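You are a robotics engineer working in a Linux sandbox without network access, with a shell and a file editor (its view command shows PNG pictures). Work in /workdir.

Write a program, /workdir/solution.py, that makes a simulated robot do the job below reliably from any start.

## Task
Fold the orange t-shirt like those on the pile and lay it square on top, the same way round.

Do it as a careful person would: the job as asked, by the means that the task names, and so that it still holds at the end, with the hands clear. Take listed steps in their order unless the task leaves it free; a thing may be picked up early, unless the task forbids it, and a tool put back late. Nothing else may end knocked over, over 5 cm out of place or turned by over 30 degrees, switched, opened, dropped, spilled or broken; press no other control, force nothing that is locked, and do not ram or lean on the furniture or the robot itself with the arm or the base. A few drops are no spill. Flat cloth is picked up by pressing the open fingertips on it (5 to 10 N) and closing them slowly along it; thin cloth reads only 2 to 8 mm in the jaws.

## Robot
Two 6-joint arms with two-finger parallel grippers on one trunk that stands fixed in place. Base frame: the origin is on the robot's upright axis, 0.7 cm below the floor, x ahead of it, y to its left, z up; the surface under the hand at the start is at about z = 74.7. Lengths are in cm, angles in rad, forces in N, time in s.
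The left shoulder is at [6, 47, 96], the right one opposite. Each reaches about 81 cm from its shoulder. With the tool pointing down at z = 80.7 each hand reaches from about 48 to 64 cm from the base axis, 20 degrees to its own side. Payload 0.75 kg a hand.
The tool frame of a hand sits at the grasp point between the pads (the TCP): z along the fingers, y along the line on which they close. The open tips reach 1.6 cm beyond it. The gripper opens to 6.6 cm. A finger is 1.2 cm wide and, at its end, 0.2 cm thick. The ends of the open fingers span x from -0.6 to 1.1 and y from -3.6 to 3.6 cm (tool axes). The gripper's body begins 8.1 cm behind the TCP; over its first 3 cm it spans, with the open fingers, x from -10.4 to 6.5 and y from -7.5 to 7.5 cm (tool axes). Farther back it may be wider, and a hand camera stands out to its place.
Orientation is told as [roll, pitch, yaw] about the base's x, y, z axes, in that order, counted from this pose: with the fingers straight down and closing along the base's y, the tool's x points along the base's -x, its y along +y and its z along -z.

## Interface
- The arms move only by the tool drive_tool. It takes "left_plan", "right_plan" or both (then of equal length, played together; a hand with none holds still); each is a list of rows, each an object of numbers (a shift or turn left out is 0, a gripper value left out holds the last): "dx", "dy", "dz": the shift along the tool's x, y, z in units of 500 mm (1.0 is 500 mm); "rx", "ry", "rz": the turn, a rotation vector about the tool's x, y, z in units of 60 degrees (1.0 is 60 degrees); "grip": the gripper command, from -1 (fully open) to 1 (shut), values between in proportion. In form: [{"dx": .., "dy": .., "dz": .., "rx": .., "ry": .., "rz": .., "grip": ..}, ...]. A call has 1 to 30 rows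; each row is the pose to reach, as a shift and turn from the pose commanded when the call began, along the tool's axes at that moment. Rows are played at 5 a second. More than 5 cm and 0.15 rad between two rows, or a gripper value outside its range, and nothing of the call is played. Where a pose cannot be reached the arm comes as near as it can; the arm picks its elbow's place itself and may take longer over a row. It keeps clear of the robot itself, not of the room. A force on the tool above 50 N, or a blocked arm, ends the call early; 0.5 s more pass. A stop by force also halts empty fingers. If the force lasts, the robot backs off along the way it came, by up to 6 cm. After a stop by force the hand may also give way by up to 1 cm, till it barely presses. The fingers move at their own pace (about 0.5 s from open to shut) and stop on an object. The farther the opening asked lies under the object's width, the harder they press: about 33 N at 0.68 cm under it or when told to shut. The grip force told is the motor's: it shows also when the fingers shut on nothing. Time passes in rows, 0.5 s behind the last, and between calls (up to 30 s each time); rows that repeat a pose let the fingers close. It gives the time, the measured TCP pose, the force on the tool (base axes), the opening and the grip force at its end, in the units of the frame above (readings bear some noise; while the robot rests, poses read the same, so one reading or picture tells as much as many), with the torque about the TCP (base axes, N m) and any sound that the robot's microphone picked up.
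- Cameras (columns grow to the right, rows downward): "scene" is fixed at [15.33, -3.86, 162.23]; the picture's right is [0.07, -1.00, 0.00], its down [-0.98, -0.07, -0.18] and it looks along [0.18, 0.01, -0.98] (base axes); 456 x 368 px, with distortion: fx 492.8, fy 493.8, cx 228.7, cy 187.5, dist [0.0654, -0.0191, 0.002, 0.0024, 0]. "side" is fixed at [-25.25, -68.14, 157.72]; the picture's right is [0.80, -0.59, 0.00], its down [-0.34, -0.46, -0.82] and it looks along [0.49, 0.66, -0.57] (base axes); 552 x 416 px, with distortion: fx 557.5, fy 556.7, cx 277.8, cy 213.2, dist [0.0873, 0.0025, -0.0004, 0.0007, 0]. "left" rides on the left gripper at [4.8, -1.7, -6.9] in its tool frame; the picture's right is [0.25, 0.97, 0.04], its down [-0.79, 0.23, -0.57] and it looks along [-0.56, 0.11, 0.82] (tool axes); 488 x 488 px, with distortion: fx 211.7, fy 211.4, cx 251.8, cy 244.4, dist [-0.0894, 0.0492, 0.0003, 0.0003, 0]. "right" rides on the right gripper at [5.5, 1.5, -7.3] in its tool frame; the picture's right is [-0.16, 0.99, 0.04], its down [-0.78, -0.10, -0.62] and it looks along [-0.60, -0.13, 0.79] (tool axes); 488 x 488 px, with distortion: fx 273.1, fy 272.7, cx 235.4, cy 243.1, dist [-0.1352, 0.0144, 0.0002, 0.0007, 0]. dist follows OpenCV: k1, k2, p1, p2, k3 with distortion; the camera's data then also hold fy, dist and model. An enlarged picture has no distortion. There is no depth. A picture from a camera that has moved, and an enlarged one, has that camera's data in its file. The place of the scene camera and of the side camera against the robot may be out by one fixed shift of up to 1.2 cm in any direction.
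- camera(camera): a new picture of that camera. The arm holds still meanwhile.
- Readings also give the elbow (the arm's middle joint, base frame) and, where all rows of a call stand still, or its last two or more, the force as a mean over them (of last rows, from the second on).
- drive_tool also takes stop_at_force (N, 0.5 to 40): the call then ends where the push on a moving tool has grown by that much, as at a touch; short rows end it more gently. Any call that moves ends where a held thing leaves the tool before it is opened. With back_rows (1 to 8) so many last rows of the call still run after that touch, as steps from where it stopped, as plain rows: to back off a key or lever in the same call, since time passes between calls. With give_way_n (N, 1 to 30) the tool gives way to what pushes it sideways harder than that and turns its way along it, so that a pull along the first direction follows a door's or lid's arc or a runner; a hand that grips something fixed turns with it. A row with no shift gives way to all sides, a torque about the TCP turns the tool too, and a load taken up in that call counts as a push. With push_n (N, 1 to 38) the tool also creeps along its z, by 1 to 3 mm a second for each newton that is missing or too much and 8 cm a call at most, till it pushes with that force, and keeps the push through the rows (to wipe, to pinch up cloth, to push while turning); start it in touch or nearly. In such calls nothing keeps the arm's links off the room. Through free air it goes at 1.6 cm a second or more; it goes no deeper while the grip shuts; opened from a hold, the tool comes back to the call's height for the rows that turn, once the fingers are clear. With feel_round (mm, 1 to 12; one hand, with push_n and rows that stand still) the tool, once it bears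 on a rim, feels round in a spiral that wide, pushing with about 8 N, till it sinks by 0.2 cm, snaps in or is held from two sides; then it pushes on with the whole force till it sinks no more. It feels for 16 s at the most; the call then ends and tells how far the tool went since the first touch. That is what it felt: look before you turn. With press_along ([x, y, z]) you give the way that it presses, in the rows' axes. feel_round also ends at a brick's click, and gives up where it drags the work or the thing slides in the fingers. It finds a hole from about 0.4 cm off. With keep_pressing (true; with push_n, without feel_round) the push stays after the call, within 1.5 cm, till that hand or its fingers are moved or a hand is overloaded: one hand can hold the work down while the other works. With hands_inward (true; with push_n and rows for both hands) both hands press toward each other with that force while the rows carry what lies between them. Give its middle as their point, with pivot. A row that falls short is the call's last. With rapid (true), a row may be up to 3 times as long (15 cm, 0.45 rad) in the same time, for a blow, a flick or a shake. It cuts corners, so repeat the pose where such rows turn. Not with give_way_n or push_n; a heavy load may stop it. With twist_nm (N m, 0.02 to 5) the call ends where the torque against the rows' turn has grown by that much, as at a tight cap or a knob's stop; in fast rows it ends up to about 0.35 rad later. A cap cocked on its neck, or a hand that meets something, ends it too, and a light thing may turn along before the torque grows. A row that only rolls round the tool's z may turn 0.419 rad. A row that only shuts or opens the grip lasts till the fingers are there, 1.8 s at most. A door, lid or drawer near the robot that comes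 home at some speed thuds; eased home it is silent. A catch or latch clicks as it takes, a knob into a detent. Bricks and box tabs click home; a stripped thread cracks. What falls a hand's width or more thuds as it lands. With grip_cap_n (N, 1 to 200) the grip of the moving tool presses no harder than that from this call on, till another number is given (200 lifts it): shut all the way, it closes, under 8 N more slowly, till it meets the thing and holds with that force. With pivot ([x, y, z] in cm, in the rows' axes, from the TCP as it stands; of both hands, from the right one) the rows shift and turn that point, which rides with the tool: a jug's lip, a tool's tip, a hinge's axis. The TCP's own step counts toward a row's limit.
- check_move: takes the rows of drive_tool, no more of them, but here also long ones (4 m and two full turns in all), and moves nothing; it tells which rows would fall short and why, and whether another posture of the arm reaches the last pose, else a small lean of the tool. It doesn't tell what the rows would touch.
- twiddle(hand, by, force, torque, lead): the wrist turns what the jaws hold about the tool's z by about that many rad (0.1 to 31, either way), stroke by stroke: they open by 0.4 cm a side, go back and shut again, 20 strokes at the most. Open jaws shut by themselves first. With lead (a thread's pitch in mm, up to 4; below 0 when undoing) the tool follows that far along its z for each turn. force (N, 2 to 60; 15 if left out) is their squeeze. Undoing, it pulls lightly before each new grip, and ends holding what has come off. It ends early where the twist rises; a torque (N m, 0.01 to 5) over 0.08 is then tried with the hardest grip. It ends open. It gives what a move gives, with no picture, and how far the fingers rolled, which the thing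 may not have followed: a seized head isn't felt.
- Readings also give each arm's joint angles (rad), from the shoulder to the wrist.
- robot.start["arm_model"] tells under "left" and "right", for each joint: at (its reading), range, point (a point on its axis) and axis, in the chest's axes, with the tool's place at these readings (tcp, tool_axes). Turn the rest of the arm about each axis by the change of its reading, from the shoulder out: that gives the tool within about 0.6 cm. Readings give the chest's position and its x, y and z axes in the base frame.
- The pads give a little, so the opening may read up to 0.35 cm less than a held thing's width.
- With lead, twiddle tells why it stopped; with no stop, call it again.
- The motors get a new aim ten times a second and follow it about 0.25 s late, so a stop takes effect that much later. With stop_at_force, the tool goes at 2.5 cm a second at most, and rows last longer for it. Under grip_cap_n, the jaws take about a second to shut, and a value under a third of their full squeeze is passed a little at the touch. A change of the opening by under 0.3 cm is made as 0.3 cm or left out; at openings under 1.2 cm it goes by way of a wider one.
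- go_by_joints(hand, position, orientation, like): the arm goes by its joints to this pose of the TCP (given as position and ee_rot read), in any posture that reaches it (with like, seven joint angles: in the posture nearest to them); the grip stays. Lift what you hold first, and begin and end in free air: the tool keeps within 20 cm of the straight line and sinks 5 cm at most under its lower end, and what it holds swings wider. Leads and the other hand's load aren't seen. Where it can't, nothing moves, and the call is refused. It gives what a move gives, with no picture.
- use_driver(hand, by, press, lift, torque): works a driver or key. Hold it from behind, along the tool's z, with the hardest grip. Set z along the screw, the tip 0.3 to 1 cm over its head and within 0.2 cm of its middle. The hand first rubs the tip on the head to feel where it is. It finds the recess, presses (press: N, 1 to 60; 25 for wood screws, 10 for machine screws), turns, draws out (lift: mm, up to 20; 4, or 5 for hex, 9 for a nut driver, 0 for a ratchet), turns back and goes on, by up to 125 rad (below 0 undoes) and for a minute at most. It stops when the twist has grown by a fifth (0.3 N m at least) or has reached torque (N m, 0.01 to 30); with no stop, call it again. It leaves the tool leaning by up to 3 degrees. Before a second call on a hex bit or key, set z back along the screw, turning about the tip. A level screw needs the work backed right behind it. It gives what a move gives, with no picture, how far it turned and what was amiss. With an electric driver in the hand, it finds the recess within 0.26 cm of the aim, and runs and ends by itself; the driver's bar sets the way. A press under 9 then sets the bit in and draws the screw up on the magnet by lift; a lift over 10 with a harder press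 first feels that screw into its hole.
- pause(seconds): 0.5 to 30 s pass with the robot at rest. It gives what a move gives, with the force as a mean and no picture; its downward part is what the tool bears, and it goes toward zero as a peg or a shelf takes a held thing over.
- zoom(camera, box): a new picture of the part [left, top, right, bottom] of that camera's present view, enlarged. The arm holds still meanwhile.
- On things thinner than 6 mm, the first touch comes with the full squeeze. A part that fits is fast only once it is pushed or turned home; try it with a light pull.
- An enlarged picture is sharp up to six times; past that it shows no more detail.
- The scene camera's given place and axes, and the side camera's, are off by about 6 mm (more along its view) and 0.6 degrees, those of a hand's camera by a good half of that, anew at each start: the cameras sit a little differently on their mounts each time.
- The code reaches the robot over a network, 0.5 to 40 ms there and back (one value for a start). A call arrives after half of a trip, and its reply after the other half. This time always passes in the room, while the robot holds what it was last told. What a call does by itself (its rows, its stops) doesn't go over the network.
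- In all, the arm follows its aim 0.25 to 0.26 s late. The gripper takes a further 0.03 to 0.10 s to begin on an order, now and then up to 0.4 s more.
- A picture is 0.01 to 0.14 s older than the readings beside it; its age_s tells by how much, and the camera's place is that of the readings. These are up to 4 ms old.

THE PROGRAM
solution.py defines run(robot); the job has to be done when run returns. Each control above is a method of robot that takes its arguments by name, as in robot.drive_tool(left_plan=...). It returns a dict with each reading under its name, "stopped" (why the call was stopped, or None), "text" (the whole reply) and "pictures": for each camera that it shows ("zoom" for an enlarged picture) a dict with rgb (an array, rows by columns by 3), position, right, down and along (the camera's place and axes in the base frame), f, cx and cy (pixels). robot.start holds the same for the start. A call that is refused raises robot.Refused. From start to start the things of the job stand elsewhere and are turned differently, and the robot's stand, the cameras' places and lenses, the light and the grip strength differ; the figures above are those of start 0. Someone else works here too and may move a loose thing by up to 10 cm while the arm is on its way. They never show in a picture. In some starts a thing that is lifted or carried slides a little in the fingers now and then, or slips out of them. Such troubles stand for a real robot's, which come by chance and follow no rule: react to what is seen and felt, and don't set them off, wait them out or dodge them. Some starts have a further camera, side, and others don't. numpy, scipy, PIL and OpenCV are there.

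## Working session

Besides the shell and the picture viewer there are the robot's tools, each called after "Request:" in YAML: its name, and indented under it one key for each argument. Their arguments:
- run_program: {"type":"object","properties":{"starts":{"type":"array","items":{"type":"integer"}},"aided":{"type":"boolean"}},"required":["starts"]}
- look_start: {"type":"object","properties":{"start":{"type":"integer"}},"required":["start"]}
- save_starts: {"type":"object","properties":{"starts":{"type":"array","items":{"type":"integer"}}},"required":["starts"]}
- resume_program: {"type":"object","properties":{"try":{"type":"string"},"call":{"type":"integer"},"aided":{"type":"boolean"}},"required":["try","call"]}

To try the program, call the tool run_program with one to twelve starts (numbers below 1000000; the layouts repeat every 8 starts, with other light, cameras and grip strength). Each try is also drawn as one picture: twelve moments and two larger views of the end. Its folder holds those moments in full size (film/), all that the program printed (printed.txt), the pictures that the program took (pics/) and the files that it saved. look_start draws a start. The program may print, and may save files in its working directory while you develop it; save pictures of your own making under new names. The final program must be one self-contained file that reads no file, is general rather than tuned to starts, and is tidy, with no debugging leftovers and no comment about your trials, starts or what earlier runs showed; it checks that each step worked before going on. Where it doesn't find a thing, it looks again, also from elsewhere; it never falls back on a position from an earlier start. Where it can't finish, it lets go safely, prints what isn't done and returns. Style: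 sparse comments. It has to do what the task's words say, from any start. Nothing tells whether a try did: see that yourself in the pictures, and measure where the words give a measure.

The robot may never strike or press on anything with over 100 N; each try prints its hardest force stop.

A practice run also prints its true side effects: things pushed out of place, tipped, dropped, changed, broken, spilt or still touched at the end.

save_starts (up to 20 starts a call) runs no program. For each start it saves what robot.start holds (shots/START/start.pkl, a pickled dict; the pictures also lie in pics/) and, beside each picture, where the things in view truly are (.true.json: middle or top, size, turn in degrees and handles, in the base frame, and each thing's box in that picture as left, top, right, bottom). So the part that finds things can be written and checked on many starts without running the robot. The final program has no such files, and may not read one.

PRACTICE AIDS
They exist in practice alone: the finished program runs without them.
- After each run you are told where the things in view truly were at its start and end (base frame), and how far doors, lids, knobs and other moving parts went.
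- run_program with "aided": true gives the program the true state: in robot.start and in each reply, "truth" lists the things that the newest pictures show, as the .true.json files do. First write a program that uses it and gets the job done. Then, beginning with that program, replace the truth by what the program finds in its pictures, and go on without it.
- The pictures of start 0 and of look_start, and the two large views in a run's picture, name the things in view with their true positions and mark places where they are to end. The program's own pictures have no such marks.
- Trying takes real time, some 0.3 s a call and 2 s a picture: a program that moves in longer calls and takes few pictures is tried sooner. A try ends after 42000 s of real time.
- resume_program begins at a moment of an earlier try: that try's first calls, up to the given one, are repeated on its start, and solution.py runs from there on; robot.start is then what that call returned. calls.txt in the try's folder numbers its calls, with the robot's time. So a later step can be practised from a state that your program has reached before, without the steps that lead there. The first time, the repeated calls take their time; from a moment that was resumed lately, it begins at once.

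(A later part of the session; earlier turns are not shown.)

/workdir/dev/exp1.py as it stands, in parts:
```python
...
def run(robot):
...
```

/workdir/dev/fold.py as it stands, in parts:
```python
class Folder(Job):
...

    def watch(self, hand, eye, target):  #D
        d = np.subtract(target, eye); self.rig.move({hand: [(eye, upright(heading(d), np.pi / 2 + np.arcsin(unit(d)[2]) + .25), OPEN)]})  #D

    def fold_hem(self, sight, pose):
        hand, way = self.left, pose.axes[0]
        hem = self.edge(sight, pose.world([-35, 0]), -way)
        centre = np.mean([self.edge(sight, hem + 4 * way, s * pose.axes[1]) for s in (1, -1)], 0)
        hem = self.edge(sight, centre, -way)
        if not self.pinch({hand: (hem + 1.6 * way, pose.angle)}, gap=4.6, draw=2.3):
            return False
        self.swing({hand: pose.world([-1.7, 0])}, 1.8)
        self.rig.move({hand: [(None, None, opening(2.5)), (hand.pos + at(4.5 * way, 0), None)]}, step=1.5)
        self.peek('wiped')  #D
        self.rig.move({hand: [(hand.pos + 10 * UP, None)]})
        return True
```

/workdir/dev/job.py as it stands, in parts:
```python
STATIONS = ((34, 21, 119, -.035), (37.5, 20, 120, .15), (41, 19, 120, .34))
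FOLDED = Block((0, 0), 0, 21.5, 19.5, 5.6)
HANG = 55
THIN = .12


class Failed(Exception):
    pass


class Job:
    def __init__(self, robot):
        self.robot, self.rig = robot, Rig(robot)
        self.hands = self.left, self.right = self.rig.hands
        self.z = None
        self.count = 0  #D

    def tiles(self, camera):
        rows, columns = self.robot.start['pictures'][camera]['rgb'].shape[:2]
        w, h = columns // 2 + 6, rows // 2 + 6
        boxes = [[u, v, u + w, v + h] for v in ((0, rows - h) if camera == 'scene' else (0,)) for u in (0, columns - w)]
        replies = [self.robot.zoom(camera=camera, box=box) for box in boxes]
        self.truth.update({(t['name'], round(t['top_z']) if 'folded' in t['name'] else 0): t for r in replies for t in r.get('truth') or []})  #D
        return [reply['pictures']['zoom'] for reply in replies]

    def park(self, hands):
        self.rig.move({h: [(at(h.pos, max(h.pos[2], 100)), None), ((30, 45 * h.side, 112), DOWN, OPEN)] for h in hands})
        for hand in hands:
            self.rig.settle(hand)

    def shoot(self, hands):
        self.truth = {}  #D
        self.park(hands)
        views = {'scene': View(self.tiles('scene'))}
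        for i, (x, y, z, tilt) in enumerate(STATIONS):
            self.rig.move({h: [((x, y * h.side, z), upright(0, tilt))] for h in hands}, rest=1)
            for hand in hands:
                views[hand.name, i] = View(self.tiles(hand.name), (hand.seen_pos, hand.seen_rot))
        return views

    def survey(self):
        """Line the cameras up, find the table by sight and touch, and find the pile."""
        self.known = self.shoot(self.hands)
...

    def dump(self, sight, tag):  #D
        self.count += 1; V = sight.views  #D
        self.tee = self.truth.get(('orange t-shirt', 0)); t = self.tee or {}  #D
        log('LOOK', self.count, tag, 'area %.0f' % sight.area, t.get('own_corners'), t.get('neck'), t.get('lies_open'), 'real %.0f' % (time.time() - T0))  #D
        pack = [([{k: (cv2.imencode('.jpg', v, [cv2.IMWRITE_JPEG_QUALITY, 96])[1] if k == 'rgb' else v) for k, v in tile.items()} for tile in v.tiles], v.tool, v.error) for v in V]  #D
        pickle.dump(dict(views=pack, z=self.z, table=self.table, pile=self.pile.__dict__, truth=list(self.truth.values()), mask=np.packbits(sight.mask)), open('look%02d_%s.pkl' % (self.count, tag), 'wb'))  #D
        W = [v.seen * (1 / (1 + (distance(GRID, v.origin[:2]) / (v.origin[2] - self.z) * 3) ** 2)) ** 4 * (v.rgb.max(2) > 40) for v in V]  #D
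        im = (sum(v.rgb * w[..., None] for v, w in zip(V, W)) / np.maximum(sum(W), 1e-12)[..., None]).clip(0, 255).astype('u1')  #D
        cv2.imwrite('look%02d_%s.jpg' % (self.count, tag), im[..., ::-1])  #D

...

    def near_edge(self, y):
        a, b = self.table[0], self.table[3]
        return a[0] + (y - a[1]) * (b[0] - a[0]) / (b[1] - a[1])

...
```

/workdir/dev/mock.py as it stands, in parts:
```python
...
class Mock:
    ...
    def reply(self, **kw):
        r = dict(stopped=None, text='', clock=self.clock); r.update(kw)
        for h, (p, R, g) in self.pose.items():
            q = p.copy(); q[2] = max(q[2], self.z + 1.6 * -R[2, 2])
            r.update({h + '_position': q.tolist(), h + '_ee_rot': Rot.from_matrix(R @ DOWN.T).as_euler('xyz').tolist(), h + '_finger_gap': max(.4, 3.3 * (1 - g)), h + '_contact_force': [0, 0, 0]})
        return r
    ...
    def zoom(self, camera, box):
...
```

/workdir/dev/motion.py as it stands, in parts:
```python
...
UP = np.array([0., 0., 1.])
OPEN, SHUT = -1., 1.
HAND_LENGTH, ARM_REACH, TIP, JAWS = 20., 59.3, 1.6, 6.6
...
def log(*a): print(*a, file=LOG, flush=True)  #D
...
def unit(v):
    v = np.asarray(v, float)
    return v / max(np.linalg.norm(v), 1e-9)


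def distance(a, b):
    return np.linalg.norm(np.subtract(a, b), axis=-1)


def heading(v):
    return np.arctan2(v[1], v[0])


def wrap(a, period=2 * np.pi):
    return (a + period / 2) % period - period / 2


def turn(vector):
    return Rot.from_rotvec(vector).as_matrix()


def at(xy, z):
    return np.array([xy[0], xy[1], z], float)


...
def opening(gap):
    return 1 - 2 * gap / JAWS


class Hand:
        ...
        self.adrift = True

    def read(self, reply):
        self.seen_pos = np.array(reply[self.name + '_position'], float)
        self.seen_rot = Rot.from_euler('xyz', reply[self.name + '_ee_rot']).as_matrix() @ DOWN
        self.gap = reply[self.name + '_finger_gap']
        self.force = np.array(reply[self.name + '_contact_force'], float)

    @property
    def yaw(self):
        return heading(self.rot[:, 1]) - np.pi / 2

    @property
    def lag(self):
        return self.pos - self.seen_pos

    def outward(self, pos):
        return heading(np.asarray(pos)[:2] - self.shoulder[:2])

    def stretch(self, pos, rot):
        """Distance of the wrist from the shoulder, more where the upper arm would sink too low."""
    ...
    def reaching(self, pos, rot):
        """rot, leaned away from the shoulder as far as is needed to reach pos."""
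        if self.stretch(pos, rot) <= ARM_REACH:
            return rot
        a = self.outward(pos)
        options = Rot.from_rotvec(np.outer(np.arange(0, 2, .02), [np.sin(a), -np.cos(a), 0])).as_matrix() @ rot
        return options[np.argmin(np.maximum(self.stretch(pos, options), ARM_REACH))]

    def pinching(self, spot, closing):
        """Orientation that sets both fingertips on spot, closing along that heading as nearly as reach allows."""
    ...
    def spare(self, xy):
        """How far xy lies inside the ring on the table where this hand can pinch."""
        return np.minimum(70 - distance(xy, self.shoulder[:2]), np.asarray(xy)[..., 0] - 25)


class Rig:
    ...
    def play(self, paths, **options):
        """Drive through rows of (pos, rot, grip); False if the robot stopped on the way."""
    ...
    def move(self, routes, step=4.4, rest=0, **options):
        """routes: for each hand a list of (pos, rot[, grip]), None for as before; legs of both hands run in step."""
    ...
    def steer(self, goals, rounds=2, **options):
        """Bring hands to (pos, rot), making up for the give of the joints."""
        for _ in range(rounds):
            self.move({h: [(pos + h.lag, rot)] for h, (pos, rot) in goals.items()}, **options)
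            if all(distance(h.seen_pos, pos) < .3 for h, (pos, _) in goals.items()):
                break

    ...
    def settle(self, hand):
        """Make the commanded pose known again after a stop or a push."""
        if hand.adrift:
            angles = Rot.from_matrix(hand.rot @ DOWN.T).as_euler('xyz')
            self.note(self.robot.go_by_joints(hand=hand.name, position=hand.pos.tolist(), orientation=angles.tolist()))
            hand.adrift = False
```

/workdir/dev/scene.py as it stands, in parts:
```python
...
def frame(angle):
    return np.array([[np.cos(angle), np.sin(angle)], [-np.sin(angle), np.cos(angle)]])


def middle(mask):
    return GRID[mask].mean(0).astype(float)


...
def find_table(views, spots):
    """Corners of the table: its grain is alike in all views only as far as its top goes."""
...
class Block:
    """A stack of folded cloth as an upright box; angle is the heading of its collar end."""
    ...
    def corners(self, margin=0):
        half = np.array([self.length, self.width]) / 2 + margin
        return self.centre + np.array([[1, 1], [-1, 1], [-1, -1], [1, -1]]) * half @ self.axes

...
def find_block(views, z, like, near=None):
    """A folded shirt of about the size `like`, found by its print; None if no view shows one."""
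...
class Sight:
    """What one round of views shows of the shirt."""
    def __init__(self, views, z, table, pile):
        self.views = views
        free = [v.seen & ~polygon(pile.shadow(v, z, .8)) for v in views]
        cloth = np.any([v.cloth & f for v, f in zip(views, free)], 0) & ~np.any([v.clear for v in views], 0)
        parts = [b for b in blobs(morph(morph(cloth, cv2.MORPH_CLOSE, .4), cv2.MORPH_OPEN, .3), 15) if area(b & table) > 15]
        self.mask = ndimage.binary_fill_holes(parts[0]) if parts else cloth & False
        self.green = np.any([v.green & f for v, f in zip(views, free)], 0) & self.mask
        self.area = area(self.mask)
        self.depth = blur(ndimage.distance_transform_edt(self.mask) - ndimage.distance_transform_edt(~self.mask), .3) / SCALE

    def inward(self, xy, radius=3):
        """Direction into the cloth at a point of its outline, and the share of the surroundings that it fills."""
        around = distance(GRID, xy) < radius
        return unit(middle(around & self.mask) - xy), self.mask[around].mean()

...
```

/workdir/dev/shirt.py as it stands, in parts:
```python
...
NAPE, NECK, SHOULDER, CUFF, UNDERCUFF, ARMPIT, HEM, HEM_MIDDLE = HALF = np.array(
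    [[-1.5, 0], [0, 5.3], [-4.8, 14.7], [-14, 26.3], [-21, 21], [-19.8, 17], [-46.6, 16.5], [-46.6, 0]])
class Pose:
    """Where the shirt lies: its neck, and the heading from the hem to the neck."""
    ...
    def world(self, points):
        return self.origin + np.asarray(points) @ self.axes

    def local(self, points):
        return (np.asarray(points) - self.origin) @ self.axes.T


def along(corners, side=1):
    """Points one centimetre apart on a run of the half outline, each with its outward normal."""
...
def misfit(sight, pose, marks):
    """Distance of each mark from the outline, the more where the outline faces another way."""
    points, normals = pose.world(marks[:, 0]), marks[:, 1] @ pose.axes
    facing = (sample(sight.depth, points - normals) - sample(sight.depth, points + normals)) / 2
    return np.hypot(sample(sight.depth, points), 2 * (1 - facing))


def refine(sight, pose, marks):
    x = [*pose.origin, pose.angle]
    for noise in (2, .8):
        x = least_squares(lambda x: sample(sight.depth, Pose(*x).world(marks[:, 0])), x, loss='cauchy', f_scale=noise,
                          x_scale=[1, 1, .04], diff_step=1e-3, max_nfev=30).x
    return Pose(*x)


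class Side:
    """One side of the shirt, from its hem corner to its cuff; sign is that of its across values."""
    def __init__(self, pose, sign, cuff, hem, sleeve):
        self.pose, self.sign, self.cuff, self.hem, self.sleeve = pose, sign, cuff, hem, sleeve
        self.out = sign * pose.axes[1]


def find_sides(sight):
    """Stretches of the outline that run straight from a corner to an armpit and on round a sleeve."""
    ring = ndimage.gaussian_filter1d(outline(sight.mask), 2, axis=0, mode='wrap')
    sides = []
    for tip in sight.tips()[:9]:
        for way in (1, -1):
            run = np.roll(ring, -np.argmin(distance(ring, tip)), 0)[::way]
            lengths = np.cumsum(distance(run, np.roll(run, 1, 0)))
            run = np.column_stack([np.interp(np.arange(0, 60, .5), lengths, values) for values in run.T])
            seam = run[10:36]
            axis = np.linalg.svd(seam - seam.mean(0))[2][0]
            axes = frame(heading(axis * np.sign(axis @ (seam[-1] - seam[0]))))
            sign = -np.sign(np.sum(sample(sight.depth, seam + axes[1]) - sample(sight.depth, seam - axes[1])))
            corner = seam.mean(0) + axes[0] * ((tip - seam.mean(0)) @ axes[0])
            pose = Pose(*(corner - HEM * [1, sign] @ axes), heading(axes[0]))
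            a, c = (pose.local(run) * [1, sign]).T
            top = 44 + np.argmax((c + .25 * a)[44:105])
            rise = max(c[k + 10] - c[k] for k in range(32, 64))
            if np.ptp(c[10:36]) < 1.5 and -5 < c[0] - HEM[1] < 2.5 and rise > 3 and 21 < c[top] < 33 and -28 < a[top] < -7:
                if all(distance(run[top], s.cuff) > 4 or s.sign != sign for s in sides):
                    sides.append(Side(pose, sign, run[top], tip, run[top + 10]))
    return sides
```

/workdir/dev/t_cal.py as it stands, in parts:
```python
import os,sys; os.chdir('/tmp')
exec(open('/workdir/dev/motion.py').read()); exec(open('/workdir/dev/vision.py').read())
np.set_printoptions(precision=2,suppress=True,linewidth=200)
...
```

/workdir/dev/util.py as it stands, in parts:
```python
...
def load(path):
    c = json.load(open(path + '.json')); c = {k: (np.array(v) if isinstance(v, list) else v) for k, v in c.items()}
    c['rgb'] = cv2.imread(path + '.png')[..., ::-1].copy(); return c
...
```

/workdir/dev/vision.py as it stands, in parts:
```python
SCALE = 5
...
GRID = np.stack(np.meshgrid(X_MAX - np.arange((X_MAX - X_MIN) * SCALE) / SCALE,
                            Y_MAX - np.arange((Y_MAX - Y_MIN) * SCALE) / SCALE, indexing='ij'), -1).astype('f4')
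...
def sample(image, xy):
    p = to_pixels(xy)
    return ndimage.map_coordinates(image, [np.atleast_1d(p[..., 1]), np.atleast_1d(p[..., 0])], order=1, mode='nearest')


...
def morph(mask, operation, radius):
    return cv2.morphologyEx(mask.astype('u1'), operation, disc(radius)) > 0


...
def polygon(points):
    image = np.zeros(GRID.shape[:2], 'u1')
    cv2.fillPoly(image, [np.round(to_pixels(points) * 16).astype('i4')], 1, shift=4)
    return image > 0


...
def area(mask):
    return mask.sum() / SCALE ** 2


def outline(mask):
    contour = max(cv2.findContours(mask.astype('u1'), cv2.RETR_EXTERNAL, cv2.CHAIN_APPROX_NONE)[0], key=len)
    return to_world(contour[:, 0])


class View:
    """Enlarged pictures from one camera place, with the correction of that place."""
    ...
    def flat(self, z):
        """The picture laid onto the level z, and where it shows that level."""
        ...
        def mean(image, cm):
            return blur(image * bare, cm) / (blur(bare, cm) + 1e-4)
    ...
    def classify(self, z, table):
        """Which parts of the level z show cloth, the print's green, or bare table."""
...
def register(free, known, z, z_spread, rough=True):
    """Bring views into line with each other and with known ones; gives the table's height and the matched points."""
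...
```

View /workdir/m.png

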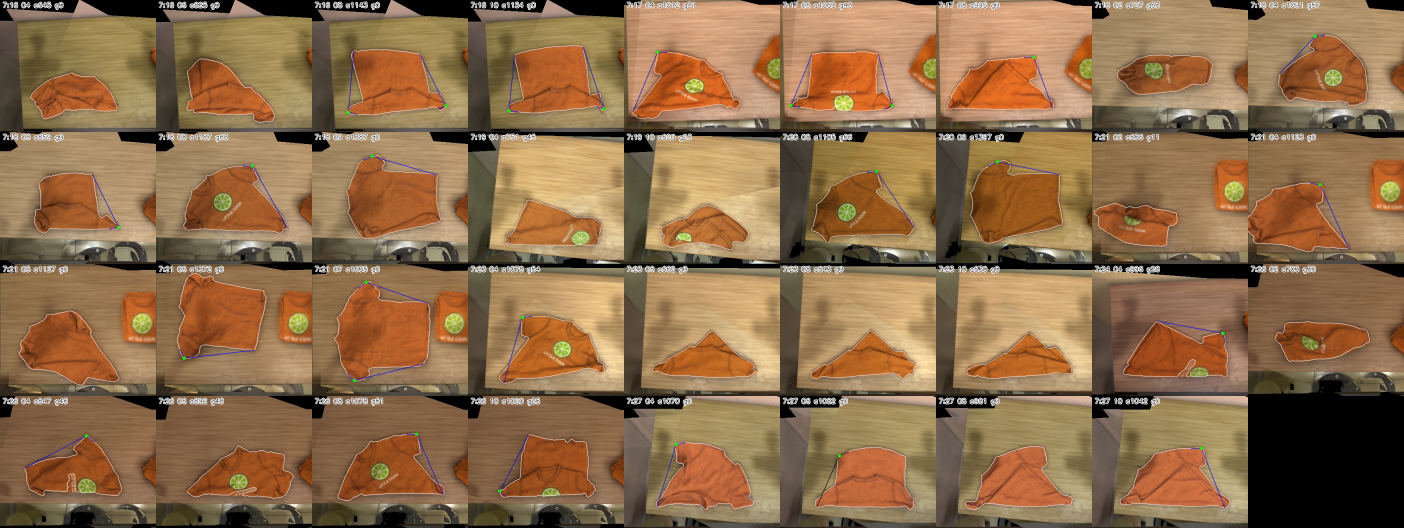

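```bash
cd /workdir/dev; mkdir -p old; cp job.py fold.py motion.py scene.py old/; mv exp1.py exp2.py exp3.py exp4.py base0.py t_cache.py t_cal.py t_col.py t_sift.py t_tpl.py old/
python3 - <<'E'
s=open('shirt.py').read()
s=s.replace("""            rise = max(c[k + 10] - c[k] for k in range(32, 64))
            if np.ptp(c[10:36]) < 1.5 and -5 < c[0] - HEM[1] < 2.5 and rise > 3 and 21 < c[top] < 33 and -28 < a[top] < -7:
                if all(distance(run[top], s.cuff) > 4 or s.sign != sign for s in sides):
                    sides.append(Side(pose, sign, run[top], tip, run[top + 10]))
""","""            armpit = np.argmax(c[42:74] - c[32:64] > 3) + 32
            straight = np.ptp(c[10:36]) < 1.5 and -5 < c[0] - HEM[1] < 2.5
            sleeve = c[armpit + 10] - c[armpit] > 3 and top - armpit < 44 and 21 < c[top] < 33 and -28 < a[top] < -7
            if straight and sleeve and all(distance(run[top], s.cuff) > 4 or s.sign != sign for s in sides):
                sides.append(Side(pose, sign, run[top], tip, run[top + 10]))
""").replace("        self.out = sign * pose.axes[1]\n","")
open('shirt.py','w').write(s)
s=open('scene.py').read()
s=s.replace("morph(morph(cloth, cv2.MORPH_CLOSE, .4), cv2.MORPH_OPEN, .3)","morph(morph(cloth, cv2.MORPH_OPEN, .3), cv2.MORPH_CLOSE, 1)")
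s=s.replace("""        self.green = np.any([v.green & f for v, f in zip(views, free)], 0) & self.mask
""","""        self.face_up = max(area((v.green | v.print) & f & self.mask) for v, f in zip(views, free)) > 15
""")
s+='''
    def edge(self, start, way):
        """The last point of the cloth on a ray that starts inside it."""
        points = start + np.outer(np.arange(0, 40, .1), way)
        return points[np.argmax(sample(self.depth, points) < 0)]

    def sides_at(self, pose, places):
        """For each place along the shirt, how far the cloth goes across: to the near side and to the far side."""
        return np.array([[pose.local(self.edge(pose.world([a, 0]), s * pose.axes[1]))[1] for s in (1, -1)] for a in places])

    def ends_at(self, pose, places, start):
        """For each place across the shirt, how far the cloth goes along: to the collar's end and to the other."""
        return np.array([[pose.local(self.edge(pose.world([start, c]), s * pose.axes[0]))[0] for s in (1, -1)] for c in places])
'''
s=s.replace('''        """Direction into the cloth at a point of its outline, and the share of the surroundings that it fills."""
        around = distance(GRID, xy) < radius
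        return unit(middle(around & self.mask) - xy), self.mask[around].mean()''','''        """Direction into the cloth at a point of its outline."""
        return unit(middle((distance(GRID, xy) < radius) & self.mask) - xy)''')
open('scene.py','w').write(s)
s=open('motion.py').read()
s=s.replace("""    def outward(self, pos):""","""    @property
    def fingertips(self):
        return self.seen_pos + TIP * self.seen_rot[:, 2]

    def outward(self, pos):""")
open('motion.py','w').write(s)
j=open('old/job.py').read()
dump=j[j.index("    def dump("):j.index("    def near_edge(")]
open('job.py','w').write('''STATIONS = ((34, 21, 119, -.035), (37.5, 20, 120, .15), (41, 19, 120, .34))
PILE_STATIONS = ((44, 44, 120, .3), (36, 46, 119, 0))
FOLDED = Block((0, 0), 0, 21.5, 19.5, 5.6)
THIN = .12
BITE = 3.9


class Failed(Exception):
    """The job cannot be finished."""


class Setback(Exception):
    """A step did not work; the shirt has to be looked at anew."""


def expect(condition, trouble):
    if not condition:
        raise Setback(trouble)


class Bench:
    """Looking at the table, and the ways in which the hands handle cloth on it."""

    def __init__(self, robot):
        self.robot, self.rig = robot, Rig(robot)
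        self.hands = self.left, self.right = self.rig.hands
        self.pile = None
        self.count = 0; self.truth = {}  #D

    def tiles(self, camera):
        rows, columns = self.robot.start['pictures'][camera]['rgb'].shape[:2]
        w, h = columns // 2 + 6, rows // 2 + 6
        boxes = [[u, v, u + w, v + h] for v in ((0, rows - h) if camera == 'scene' else (0,)) for u in (0, columns - w)]
        replies = [self.robot.zoom(camera=camera, box=box) for box in boxes]
        self.truth.update({(t['name'], round(t['top_z']) if 'folded' in t['name'] else 0): t for r in replies for t in r.get('truth') or []})  #D
        return [reply['pictures']['zoom'] for reply in replies]

    def park(self, hands):
        routes = {}
        for hand in hands:
            raised, home = at(hand.pos, max(hand.pos[2], 100)), np.array([30, 45 * hand.side, 112])
            routes[hand] = [(raised, None), ((raised + home) / 2, upright(hand.outward(raised))), (home, DOWN, OPEN)]
        if not self.rig.move(routes):
            for hand in hands:
                hand.pos, hand.rot = routes[hand][-1][:2]
        for hand in hands:
            self.rig.settle(hand)

    def shoot(self, pile_too):
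        self.truth = {}  #D
        self.park(self.hands)
        views = [View(self.tiles('scene'))]
        for station in STATIONS + PILE_STATIONS * pile_too:
            x, y, z, tilt = station
            hands = self.hands if station in STATIONS else [self.right]
            self.rig.move({h: [((x, y * h.side, z), upright(0, tilt))] for h in hands}, rest=1)
            views += [View(self.tiles(h.name), (h.seen_pos, h.seen_rot)) for h in hands]
        return views

    def survey(self):
        """Line the cameras up, find the table by sight and touch, and find the pile."""
        self.known = views = self.shoot(True)
        z, links = register(views, [], 74.7, 2)
        self.table = find_table(views, np.concatenate([pairs[:, 0] for _, _, pairs in links]))
        self.top = polygon(self.table)
        for view in views:
            view.classify(z, self.top)
        self.z = self.touch(views, z)
        log('table z %.2f stereo %.2f' % (self.z, z), self.table.round(0).tolist())  #D
        self.rig.floor = self.z - .6
        links = register(views, [], self.z, .1, rough=False)[1]
        log('links', [sum(len(p) for a, b, p in links if v in (a, b)) for v in views])  #D
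        return self.interpret(views, 'survey')

    def touch(self, views, z):
        room = ndimage.distance_transform_edt(self.top & ~np.any([v.cloth for v in views], 0)) / SCALE
        hand = self.left
        spot = GRID.reshape(-1, 2)[np.argmax(np.minimum(room, 10) - .3 * abs(distance(GRID, hand.shoulder[:2]) - 46) - 9 * (GRID[..., 0] < 32))]
        self.rig.move({hand: [(at(spot, z + 20), DOWN), (at(spot, z + TIP + 4), DOWN)]})
        for _ in range(4):
            self.rig.move({hand: [(at(spot, z + TIP - 5), DOWN)]}, step=.5, stop_at_force=6)
            height = hand.seen_pos[2]
            self.rig.move({hand: [(hand.pos - .4 * UP, DOWN)]})
            if hand.seen_pos[2] > height - .25:
                self.rig.move({hand: [(at(spot, z + 20), DOWN)]})
                return height - TIP
        raise Failed('the table was not felt')

    def look(self, tag, pile_too=False):
        views = self.shoot(pile_too)
        for view, known in zip(views, self.known):
            view.error = known.error
        return self.interpret(views, tag)

    def glance(self, tag):
        """A look with the fixed camera alone, while the hands stay where they are."""
        view = View(self.tiles('scene'))
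        view.error = self.known[0].error
        view.classify(self.z, self.top)
        sight = Sight([view], self.z, self.top, self.pile)
        self.dump(sight, tag)  #D
        return sight

    def interpret(self, views, tag):
        for view in views:
            view.classify(self.z, self.top)
        pile = None if self.covered else find_block(views, self.z, FOLDED, self.pile and self.pile.centre)
        if pile and (not self.pile or distance(pile.lime, self.pile.lime) > 1):
            self.pile = pile
            log('pile', pile.centre, round(np.degrees(pile.angle)), np.array([pile.length, pile.width, pile.height]))  #D
        if not self.pile:
            raise Failed('the pile was not found')
        sight = Sight(views, self.z, self.top, self.pile)
        self.dump(sight, tag)  #D
        return sight
    covered = False

'''+dump+'''    def watch(self, hand, eye, target):  #D
        d = np.subtract(target, eye); self.rig.move({hand: [(eye, upright(heading(d), np.pi / 2 + np.arcsin(unit(d)[2]) + .25), OPEN)]})  #D

    def peek(self, tag): pass  #D

    def rim_at(self, first, second, axis, value):
        a, b = self.table[first], self.table[second]
        return (a + (value - a[axis]) * (b - a) / (b - a)[axis])[1 - axis]

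    def near_edge(self, *ys):
        return max(self.rim_at(0, 3, 1, y) for y in ys)

    def far_edge(self, y):
        return self.rim_at(1, 2, 1, y)

    def left_edge(self, x):
        return self.rim_at(3, 2, 0, x)

    @property
    def pile_edge(self):
        return self.pile.corners()[:, 1].max()

    def carry(self, *stages, **options):
        """Move hands that hold cloth through stages, each of which has a pose for every hand."""
        expect(self.rig.move({h: [stage[h] for stage in stages] for h in stages[0]}, **options), 'an arm could not follow')
        self.check_hold(stages[0])

    def check_hold(self, hands):
        expect(all(h.gap > THIN for h in hands), 'a hand has no hold of the cloth')

    def pinch(self, grips, gap=4.6, rots=None):
        """grips: for each hand the spot where its fingers are to meet, and the way in which one of them sweeps there."""
        rots, sweeps, above = dict(rots or {}), {}, {}
        for hand, (spot, way) in grips.items():
            farthest = max(spot, spot - gap / 2 * way, key=lambda p: distance(p, hand.shoulder[:2]))
            rot = rots.setdefault(hand, hand.pinching(at(farthest, self.z), heading(way)))
            log('pinch', hand.name, spot, round(np.degrees(heading(way))), None if rot is None else np.degrees(Rot.from_matrix(rot @ DOWN.T).as_euler('xyz')).round())  #D
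            expect(rot is not None, 'the cloth is out of reach')
            sweeps[hand] = gap / 2 * rot[:, 1] * (1 if rot[:2, 1] @ way > 0 else -1)
            above[hand] = at(spot, self.z) - sweeps[hand] - (TIP + .9) * rot[:, 2]
        routes = {h: [(above[h] + 14 * UP, rots[h], opening(gap)), (above[h] + 2.8 * UP, rots[h])] for h in grips}
        expect(self.rig.move(routes, rest=1), 'an arm could not get to the cloth')
        self.rig.steer({h: (above[h], rots[h]) for h in grips})
        before = {h: h.seen_pos for h in grips}
        shares = [0, 0, *np.linspace(0, 1, 7), 1]
        if self.rig.play({h: [(h.pos + t * sweeps[h], h.rot, opening((1 - t) * gap)) for t in shares] for h in grips}, push_n=6):
            for hand in grips:
                hand.pos = hand.pos + hand.rot[:, 2] * ((hand.seen_pos - before[hand]) @ hand.rot[:, 2] + .2)
                hand.adrift = True
        self.check_hold(grips)

    def let_go(self, hands, gap=4.5):
        self.rig.move({h: [(None, None, opening(gap)), (None, None), (h.pos + 10 * UP, None)] for h in hands})

    def pat(self, hand, spots, closing, height):
        """Press the open fingertips briefly on each spot, to set a crease."""
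        for spot in spots:
            rot = hand.pinching(at(spot, self.z + height), closing)
            if rot is not None:
                low = at(spot, self.z + height) - TIP * rot[:, 2]
                self.rig.move({hand: [(low + 7 * UP, rot, OPEN), (low + 3 * UP, rot)]}, rest=1)
                self.rig.move({hand: [(low + hand.lag, rot)]}, step=1)
                self.rig.move({hand: [(low + 8 * UP, rot)]})

    def shove(self, start, end, height):
        """Push against an edge of folded cloth with both open fingers of the right hand."""
        hand = self.right
        farthest = max(start, end, key=lambda p: distance(p, hand.shoulder[:2]))
        rot = hand.pinching(at(farthest, self.z + height), heading(end - start) + np.pi / 2)
        log('shove', start, end, rot is not None)  #D
        if rot is None or min(start[0], end[0]) < 23:
            return
        start, end = (at(p, self.z + height) - TIP * rot[:, 2] for p in (start, end))
        self.rig.move({hand: [(start + 13 * UP, rot, OPEN), (start + 7 * UP, rot)]}, rest=1)
        self.rig.steer({hand: (start, rot)})
        self.rig.steer({hand: (end, rot)}, step=1)
        self.peek('shoved')  #D
        back = hand.pos + 1.5 * unit(start - end)
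        self.rig.move({hand: [(back, rot), (back + 12 * UP, rot)]})
''')
open('unfold.py','w').write('''HANG = 55


class Spreader(Bench):
    """Getting the shirt to lie open and face down."""

    def grip_at(self, sight, tip):
        way = sight.inward(tip)
        return tip + BITE * way, way

    def berth(self):
        """The pose in which the shirt is folded: where both hands reach it, clear of the pile."""
        y = max(np.clip(self.left_edge(40) - 1, 37.5, 40), self.pile_edge - HEM[0] + 2)
        return Pose(max(self.near_edge(y, y + HEM[0]) + 10.5, 39), y, np.pi / 2)

    def trail(self, hand, sight, tip):
        """Lift the shirt by one tip and lower it halfway, so that its lowest tip lies free; gives the way it went."""
        self.pinch({hand: self.grip_at(sight, tip)}, gap=5.6)
        y = np.clip(self.pile_edge + 14, -3, 8)
        if hand is self.left:
            start, way = np.array([max(self.near_edge(y) + 16, 40), y]), np.array([0, 1])
        else:
            start, way = np.array([max(self.near_edge(y) + 6, 32), y]), np.array([1, 0])
        rot = upright(hand.outward(start))
        self.carry(*({hand: pose} for pose in (
            (hand.pos + 22 * UP, upright(hand.yaw)), (at(start, self.z + HANG + 6), rot), (None, None),
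            (at(start, self.z + HANG - 1), rot), (at(start + 25 * way, self.z + HANG - 24), rot))))
        return way

    def drop(self, hand, way):
        self.carry({hand: (at(hand.pos[:2] + (12 if hand is self.left else 0) * way, self.z + 9), None)})
        self.let_go([hand], JAWS)
        self.lead = -way

    def take_pair(self):
        """Note how the hands are turned against the line between them; gives that line's turn."""
        angle = heading(self.left.pos - self.right.pos) - np.pi / 2
        for hand in self.hands:
            hand.turned = np.clip(wrap(hand.yaw - angle + hand.side * .6), -1.1, 1.1) - hand.side * .6
        return wrap(angle)

    def pair(self, xs, ys, heights):
        """Poses of both hands with their fingertips at these places over the table."""
        places = np.broadcast_arrays(xs, ys, heights)
        return {h: (np.array([x, y, self.z + TIP + height]), upright(h.turned)) for h, x, y, height in zip(self.hands, *places)}

    def spread(self, hand, sight, tip):
        """Hold the shirt by this tip and by the one that then hangs lowest, and lay it down taut."""
        other = self.right if hand is self.left else self.left
        self.park([other])
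        way = self.trail(hand, sight, tip)
        sight = self.glance('trail')
        tip = min(sight.tips(), key=lambda p: p @ way)
        if other.spare(tip) < 0 or distance(tip, hand.pos[:2]) < 14:
            return self.drop(hand, way)
        self.pinch({other: self.grip_at(sight, tip)}, gap=5.6)
        self.take_pair()
        y = min(max(self.pile_edge + 31, 10), self.left_edge(32) - 29)
        near = max(self.near_edge(y - 25, y + 25), 23) + 6
        apart = np.array([.5, -.5])
        self.carry({hand: (None, None), other: (other.pos + 14 * UP, None)}, self.pair(near + 26, y + 36 * apart, 34))
        for span in np.arange(40, 58, 3.5):
            self.carry(self.pair(near + 26, y + span * apart, 34))
            reached = distance(self.left.seen_pos, self.right.seen_pos)
            log('span %.1f reached %.1f' % (span, reached))  #D
            if span - reached > 2.6:
                break
        ys = y + (reached - 1) * apart
        self.carry(self.pair(near + 30, ys, 31), self.pair(near + 7, ys, 6.5), self.pair(near, ys, 1.8))
        self.let_go(self.hands)
        self.lead = np.array([1, 0])

    def turn_over(self, sight, side):
        """Hang the shirt from a cuff and a hem corner and lay it away, so that its other side lies near and flat."""
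        self.pinch({self.left: self.grip_at(sight, side.cuff), self.right: self.grip_at(sight, side.hem)}, gap=5.2)
        angle = self.take_pair()
        ys = self.berth().origin[1] + np.array([CUFF[0], HEM[0] + 2.5])
        near, far = max(self.near_edge(ys[0]) + 3, 28), min(self.far_edge(ys[0]) - 4, 70)
        centre, half = np.array([45, ys.mean()]), np.ptp(ys) / 2 * frame(angle / 2)[1]
        raised = {h: (h.pos + 16 * UP, upright(h.yaw)) for h in self.hands}
        midway = {h: (at(centre + h.side * half, self.z + 40), upright(h.outward(centre))) for h in self.hands}
        hung = self.pair(near, ys, [51, 42])
        self.carry(raised, midway, self.pair(near + 8, ys, [54, 45]), hung, hung, hung)
        self.peek('hung')  #D
        self.carry(self.pair([far - 8, far - 12], ys, [12, 6]), self.pair([far, far - 8], ys, 3))
        self.let_go(self.hands)
        self.lead = np.array([0, -1])

    def within_reach(self, sight, side):
        return all(h.spare(tip + 2.5 * sight.inward(tip)) > 0 for h, tip in zip(self.hands, (side.cuff, side.hem)))

    def lies_open(self, sight, side):
        return side.sign > 0 and abs(side.pose.angle - np.pi / 2) < .6 and sight.area > 1200 and not sight.face_up

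    def loosen(self, sight, sides):
        """One step towards a side that both hands can take."""
        sleeves = [s.sleeve for s in sides if self.left.spare(s.sleeve) > 0]
        if sleeves:
            return self.spread(self.left, sight, sleeves[0])
        tips = [t for t in sight.tips() if max(h.spare(t + 2.5 * sight.inward(t)) for h in self.hands) > 0]
        if not tips:
            raise Failed('the shirt lies out of reach')
        if self.lead is None or sight.area < 400:
            tip = next((t for t in tips if self.left.spare(t) > 0), tips[0])
            hand = self.left if self.left.spare(tip) > 0 else max(self.hands, key=lambda h: h.spare(tip))
            return self.drop(hand, self.trail(hand, sight, tip))
        tip = max(tips[:5], key=lambda t: t @ self.lead)
        self.spread(self.right if distance(tip, self.right.shoulder[:2]) < 70 else self.left, sight, tip)
''')
open('fold.py','w').write('''class Folder(Spreader):
    """Folding the open shirt: both sides in, then the hem up to the collar."""

    def side_grips(self, sight, pose, sign, cuff):
        """Where the hands pinch the cuff and the hem corner of one side."""
        out = sign * pose.axes[1]
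        hem = sight.edge(pose.world([-35, 13 * sign]), -pose.axes[0])
        corner = sight.edge(hem + 2 * pose.axes[0] - 3 * out, out)
        return {h: (p - max(BITE, 28.1 - p[0]) * out, -out) for h, p in zip(self.hands, (cuff, corner))}

    def fold_over(self, creases, targets, heights, way):
        """Carry the pinched edges over their creases to the targets, and wipe them flat there."""
        rots = {h: h.reaching(at(xy, self.z + TIP + 2), upright(h.turned)) for h, xy in zip(self.hands, targets)}
        tops = np.add(heights, .9 * distance(creases, targets))
        for spots, levels, rounds in ((creases, tops, 2), (targets, heights, 3)):
            self.rig.steer({h: (at(xy, self.z + level) - TIP * rots[h][:, 2], rots[h])
                            for h, xy, level in zip(self.hands, spots, levels)}, rounds, step=2)
            self.check_hold(self.hands)
            self.peek('over')  #D
        self.rig.move({h: [(h.pos + at(.3 * way, 0), None, opening(2.5)), (h.pos + at(4.5 * way, 0), None)] for h in self.hands}, step=.9)
        self.peek('wiped')  #D
        self.rig.move({h: [(h.pos + 10 * UP, None)] for h in self.hands})

    def fold_side(self, pose, sign, held, lines, heights):
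        """held: the pinched points of the open shirt; lines: how far from its middle the crease is to run at each."""
        creases = [pose.world([a, sign * line]) for (a, _), line in zip(held, lines)]
        targets = [pose.world([a, sign * (2 * line + .6) - c]) for (a, c), line in zip(held, lines)]
        log('fold side', sign, np.array(held).tolist(), lines, np.array(targets).tolist())  #D
        self.fold_over(creases, targets, heights, -sign * pose.axes[1])

    def fold_near(self, sight, side):
        """Take the near side, lay the shirt out afresh towards the robot and fold that side in."""
        grips = self.side_grips(sight, side.pose, 1, side.cuff)
        self.pinch(grips)
        held = np.array([CUFF - [0, distance(grips[self.left][0], side.cuff)], [HEM[0] + 2, HEM[1] - BITE]])
        for hand in self.hands:
            hand.turned = wrap(hand.yaw - side.pose.angle + np.pi / 2)
        pose = self.berth()
        x, ys = pose.origin[0], pose.world(held)[:, 1]
        far = min(self.far_edge(ys[0]) - 3, 71)
        hung = self.pair([far, 66], ys, [51, 42])
        self.carry({h: (h.pos + [4, 0, 14], None) for h in self.hands}, self.pair(54, ys, [53, 44]), hung, hung)
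        self.peek('hung')  #D
        self.carry(self.pair([far - 9, 62], ys, [40, 31]), self.pair([x - 4, x], ys, [20, 11]))
        self.rig.steer(self.pair([x - 14, x - 9.3], ys, [17, 8.5]), step=2)
        sight = self.glance('laid')
        marks = along([ARMPIT, HEM, HEM - [0, 8]], -1)
        pose = refine(sight, pose, marks)
        log('laid', pose.origin, np.degrees(pose.angle), 'wanted', self.berth().origin, misfit(sight, pose, marks).round(1))  #D
        self.fold_side(pose, 1, held, (9.6, 8.9), (1.5, 1.2))
        return pose

    def fold_far(self, pose):
        sight = self.look('near')
        body = np.concatenate([along([NAPE, NECK]), along([NAPE, NECK, SHOULDER], -1), along([ARMPIT, HEM, HEM_MIDDLE], -1)])
        pose = refine(sight, pose, body)
        near = sight.sides_at(pose, range(-42, -5, 3))[:, 0]
        log('half', pose.origin, np.degrees(pose.angle), 'near', near, 'fit', np.mean(misfit(sight, pose, body) < 1.5), sight.face_up)  #D
        expect(not sight.face_up and np.mean(misfit(sight, pose, body) < 1.5) > .7, 'the shirt does not lie flat')
        expect(6.5 < near.min() and near.max() < 12.5, 'the near side is not folded straight')
        cuff = max((sight.edge(pose.world([a, 0]), -pose.axes[1]) for a in range(-18, -12)), key=lambda p: -p @ pose.axes[1])
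        grips = self.side_grips(sight, pose, -1, cuff)
        self.pinch(grips)
        for hand in self.hands:
            hand.turned = hand.yaw
        chest = near[-6:].mean()
        line = 9.6 + (9.6 - chest) / 2
        self.fold_side(pose, -1, [pose.local(grips[h][0]) for h in self.hands], (line, line - .7), (2.2, 1.2))
        return pose, chest

    def fold_hem(self, pose, chest):
        sight = self.look('far')
        places = np.arange(-42, -5)
        for _ in range(2):
            slope, offset = np.polyfit(places, sight.sides_at(pose, places).mean(1), 1)
            pose = Pose(*pose.world([0, offset]), pose.angle + np.arctan(slope))
            pose = Pose(*pose.world([sight.ends_at(pose, (NECK[1], -NECK[1]), -9)[:, 0].mean(), 0]), pose.angle)
        edges = sight.sides_at(pose, places)
        widths = edges[:, 0] - edges[:, 1]
        across = edges[:3].mean() + np.array([-7, 7])
        hems = sight.ends_at(pose, across * .8, -30)[:, 1]
        log('strip', pose.origin, np.degrees(pose.angle), 'widths', widths[::3], 'middles', edges.mean(1)[::3], 'hems', hems, 'chest', chest)  #D
        expect(abs(widths[-18:].mean() - self.pile.width) < 3 and widths.max() < self.pile.width + 4, 'the sides are not folded to width')
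        held = np.column_stack([hems + 3.5, across])
        way, rot = pose.axes[0], upright(pose.angle + 1.35)
        self.rig.move({self.right: [((34, -24, self.z + 26), upright(1.5))]})
        self.pinch({h: (pose.world(p), frame(pose.angle - .3)[0]) for h, p in zip(self.hands, held)}, 5.4, {self.right: rot})
        for hand in self.hands:
            hand.turned = hand.yaw
        # Both hands reach the collar only once the strip has been drawn along by its raised hem.
        rise, slack = 18, 8
        pull = max(d for d in np.arange(0, 14, .5) if not d or distance(pose.world(held[0] - [d, 0]), self.left.shoulder[:2]) < 73)
        self.carry({h: (at(pose.world(p + [slack - 2, 0]), self.z + rise + TIP), None) for h, p in zip(self.hands, held)}, step=2.5)
        goals = {}
        for hand, point in zip(self.hands, held):
            tips = at(pose.world(point - [pull, 0]), self.z + rise)
            rot = hand.reaching(tips + TIP * UP, upright(hand.turned))
            goals[hand] = tips - TIP * rot[:, 2], rot
        self.rig.steer(goals, step=2)
        self.peek('drawn')  #D
        drawn = np.mean([p[0] - pose.local(h.fingertips[:2])[0] for h, p in zip(self.hands, held)]) + slack
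        n0 = self.tee['neck']; self.glance('drawn'); log('drawn', drawn, 'pull', pull, 'true', distance(n0, self.tee['neck']), [h.fingertips[2] - self.z for h in self.hands])  #D
        pose = Pose(*pose.world([-drawn, 0]), pose.angle)
        ends = np.column_stack([np.full(2, -.6 - 3.5), across - across.mean() + edges[-18:].mean()])
        self.fold_over(pose.world((held + ends) / 2), pose.world(ends), (2.5, 2.5), way)
        self.park([self.left])
        self.rig.move({self.right: [((36, -10, self.z + 20), upright(1.5))]})
        self.pat(self.right, [pose.world([hems.mean() / 2 + 2, c]) for c in (0, 4.5, -4.5)], pose.angle + np.pi / 2, .9)
        return pose
''')
open('stack.py','w').write('''class Stacker(Folder):
    """Laying the folded shirt on the pile."""

    def packet(self, sight, pose):
        """Pose of the middle of the folded shirt's crease, and the shirt's length and width."""
        pose = Pose(*middle(sight.mask), pose.angle)
        places = np.arange(-7, 8)
        for _ in range(2):
            sides, ends = sight.sides_at(pose, places), sight.ends_at(pose, places, 0)
            skew = (np.polyfit(places, sides.mean(1), 1)[0] - np.polyfit(places, ends[:, 1], 1)[0]) / 2
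            pose = Pose(*pose.world([0, sides.mean()]), pose.angle + skew)
        length, width = np.percentile(ends[:, 0], 80) - ends[:, 1].mean(), np.mean(sides[:, 0] - sides[:, 1])
        log('packet', pose.origin, np.degrees(pose.angle), 'size %.1f %.1f' % (length, width), 'fill %.2f' % (sight.area / length / width), ends.T[:, ::2], sides.T[:, ::2], self.tee['corners'], self.tee['top_z'] - self.z)  #D
        return Pose(*pose.world([ends[:, 1].mean(), 0]), pose.angle), length, width

    def scoop(self, crease):
        """Slide one finger under the crease and shut the other onto it."""
        hand, way = self.right, at(crease.axes[0], 0)
        rot = upright(crease.angle, 1) @ turn(UP * np.pi / 2)
        lower_tip = TIP * rot[:, 2] - 3.6 * rot[:, 1] * np.sign(rot[2, 1])
        pos = at(crease.origin, self.z) - 2 * way - lower_tip
        expect(self.rig.move({hand: [(pos + 22 * UP, rot, OPEN), (pos + 4 * UP, rot)]}), 'the arm could not get to the crease')
        self.rig.steer({hand: (pos + UP, rot)})
        self.rig.move({hand: [(hand.pos - UP, None)]}, step=.3)
        self.rig.move({hand: [(hand.pos + 6.5 * way - .3 * UP, None)]}, step=.8)
        self.peek('slid')  #D
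        self.rig.move({hand: [(None, None, SHUT)]}, rest=1)
        self.check_hold([hand])
        return crease.local(hand.fingertips[:2])

    def lay_on_pile(self, crease, length, hold):
        """The shirt hangs from its crease; drawn back over the pile, it comes to lie face up."""
        hand, pile, way = self.right, self.pile, at(crease.axes[0], 0)
        top = self.z + pile.height

        def over(place, height, tilt):
            rot = upright(pile.angle, tilt) @ turn(-UP * np.pi / 2)
            return {hand: (at(pile.centre + np.array([place, -hold[1]]) @ pile.axes, top + height) - TIP * rot[:, 2], rot)}
        lifted, arrived = hand.pos + 4 * way + 31 * UP, over(12, 28, .3)
        self.carry({hand: (hand.pos + 8 * way + 16 * UP, None)}, {hand: (lifted, upright(crease.angle, .5) @ turn(UP * np.pi / 2))},
                   {hand: ((lifted + arrived[hand][0]) / 2, upright(hand.outward(pile.centre)))}, arrived, step=2.5, rest=2)
        self.peek('above')  #D
        self.carry(over(12, 21, .3), over(4, 20, .3), over(-3, 15, .4), step=2)
        self.covered = True
        self.rig.steer(over(hold[0] - length / 2 - 3.3, 2.6, .6), rounds=3, step=1.5)
        self.peek('lain')  #D
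        self.rig.move({hand: [(None, None, opening(2.5)), (hand.pos - at(6 * pile.axes[0], 0), None)]}, step=1.5)
        self.peek('out')  #D
        self.rig.move({hand: [(hand.pos + 14 * UP, None)]})
''')
E
cat > ik.py <<'E'
import numpy as np
from scipy.spatial.transform import Rotation as Rot
DOWN = np.diag([-1., 1., -1.]); M0 = Rot.from_euler('y', np.pi / 2).as_matrix().T @ DOWN
LIM = np.array([[-3.054, 3.054], [-1.815, 1.2217], [.035, 3.107], [-3.054, 3.054], [-1.833, 2.199], [-3.054, 3.054]])
def ik(hand, p, R, prev=None):
    w = p - 20 * R[:, 2] - [6, 47 if hand == 'left' else -47, 96]; d = min(np.linalg.norm(w), 60.55); j1 = np.arctan2(w[1], w[0])
    e = np.arcsin(w[2] / np.linalg.norm(w)); a = np.arccos((30.6**2 + d * d - 900) / (2 * 30.6 * d)); b = np.arccos((900 + d * d - 30.6**2) / (60 * d))
    j2 = 1.375 - e - a; pitch = b - e; j3 = pitch + np.pi / 2 - j2
    q = Rot.from_matrix(Rot.from_euler('ZY', [j1, pitch]).as_matrix().T @ R @ M0.T).as_euler('XYX')
    if prev is not None:
        c = [prev[3:] + (k - prev[3:] + np.pi) % (2 * np.pi) - np.pi for k in (q, np.array([q[0] + np.pi, -q[1], q[2] + np.pi]))]
        q = min(c, key=lambda k: abs(k - prev[3:]).sum())
    return np.array([j1, j2, j3, *q])
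if __name__ == '__main__':
    import pickle
    T = pickle.load(open('/workdir/runs/009_start21/track.pkl', 'rb'))
    print(np.abs([ik(t[0], t[3], t[4], np.delete(t[2], 2)) - np.delete(t[2], 2) for t in T]).max(0))
    def upright(y, t=0): return Rot.from_euler('ZY', [y, -t]).as_matrix() @ DOWN
    for (x, y), a in list(zip([(49.4,-36.4),(48.4,-26.4),(41.8,-33.2),(47,-44.6),(38.6,-38),(53.8,-19.7),(50.9,-34.5),(42.7,-45.1)], [24,-36,41,-83,48,-2,18,33])) + [((45, -35), a) for a in (70, 90, 135, 180, -135)]:
        a = np.radians(a); out = []
        for flip in (1, -1):
            for t in (0, .3, .6, .8):
                R = upright(a, t) @ Rot.from_euler('z', -flip * np.pi / 2).as_matrix(); q = ik('right', np.array([x - 17 * np.cos(a), y - 17 * np.sin(a), 84]), R); out.append('%4.1f/%4.1f' % (q[4], q[5]))
            out.append('|')
        print(round(np.degrees(a)), *out)
E
python3 ik.py
```

```text
[2.21311487 0.00433506 0.00776893 2.1088976  0.00356614 2.39608928]
24  0.8/-1.9  0.4/-2.2  0.3/ 2.6  0.5/ 1.9 |  0.8/ 1.3  0.4/ 1.0  0.3/-0.5  0.5/-1.2 |
-36  1.0/-0.1  1.0/ 0.2  1.1/ 0.5  1.2/ 0.7 |  1.0/ 3.0  1.0/-2.9  1.1/-2.6  1.2/-2.4 |
41  0.7/-2.2  0.5/-2.7  0.5/ 2.6  0.7/ 2.0 |  0.7/ 1.0  0.5/ 0.4  0.5/-0.6  0.7/-1.1 |
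-83  1.0/ 0.3  1.2/ 0.6  1.4/ 0.7  1.5/ 0.8 |  1.0/-2.8  1.2/-2.5  1.4/-2.4  1.5/-2.3 |
48  0.7/-2.6  0.6/ 3.0  0.8/ 2.4  0.9/ 2.1 |  0.7/ 0.6  0.6/-0.1  0.8/-0.8  0.9/-1.1 |
-2  1.0/-0.8  0.7/-0.4  0.6/ 0.2  0.7/ 0.7 |  1.0/ 2.3  0.7/ 2.7  0.6/-2.9  0.7/-2.5 |
18  0.8/-1.6  0.4/-1.7  0.1/ 2.2  0.5/ 1.7 |  0.8/ 1.5  0.4/ 1.4  0.1/-0.9  0.5/-1.5 |
33  0.7/-2.5  0.6/-3.1  0.7/ 2.5  0.9/ 2.1 |  0.7/ 0.7  0.6/ 0.1  0.7/-0.7  0.9/-1.1 |
70  0.8/-2.9  0.8/ 2.9  0.9/ 2.5  1.1/ 2.3 |  0.8/ 0.2  0.8/-0.2  0.9/-0.7  1.1/-0.9 |
90  0.9/ 3.0  1.0/ 2.7  1.2/ 2.4  1.3/ 2.3 |  0.9/-0.1  1.0/-0.5  1.2/-0.7  1.3/-0.8 |
135  1.2/ 2.4  1.5/ 2.2  1.9/ 2.3  2.2/ 2.4 |  1.2/-0.8  1.5/-0.9  1.9/-0.9  2.2/-0.8 |
180  1.4/ 1.8  1.9/ 1.8  2.2/ 1.8  2.3/ 1.8 |  1.4/-1.4  1.9/-1.4  2.2/-1.4  2.3/-1.3 |
-135  1.4/ 1.2  1.9/ 1.2  2.2/ 1.2  2.3/ 1.2 |  1.4/-1.9  1.9/-1.9  2.2/-1.9  2.3/-2.0 |
```

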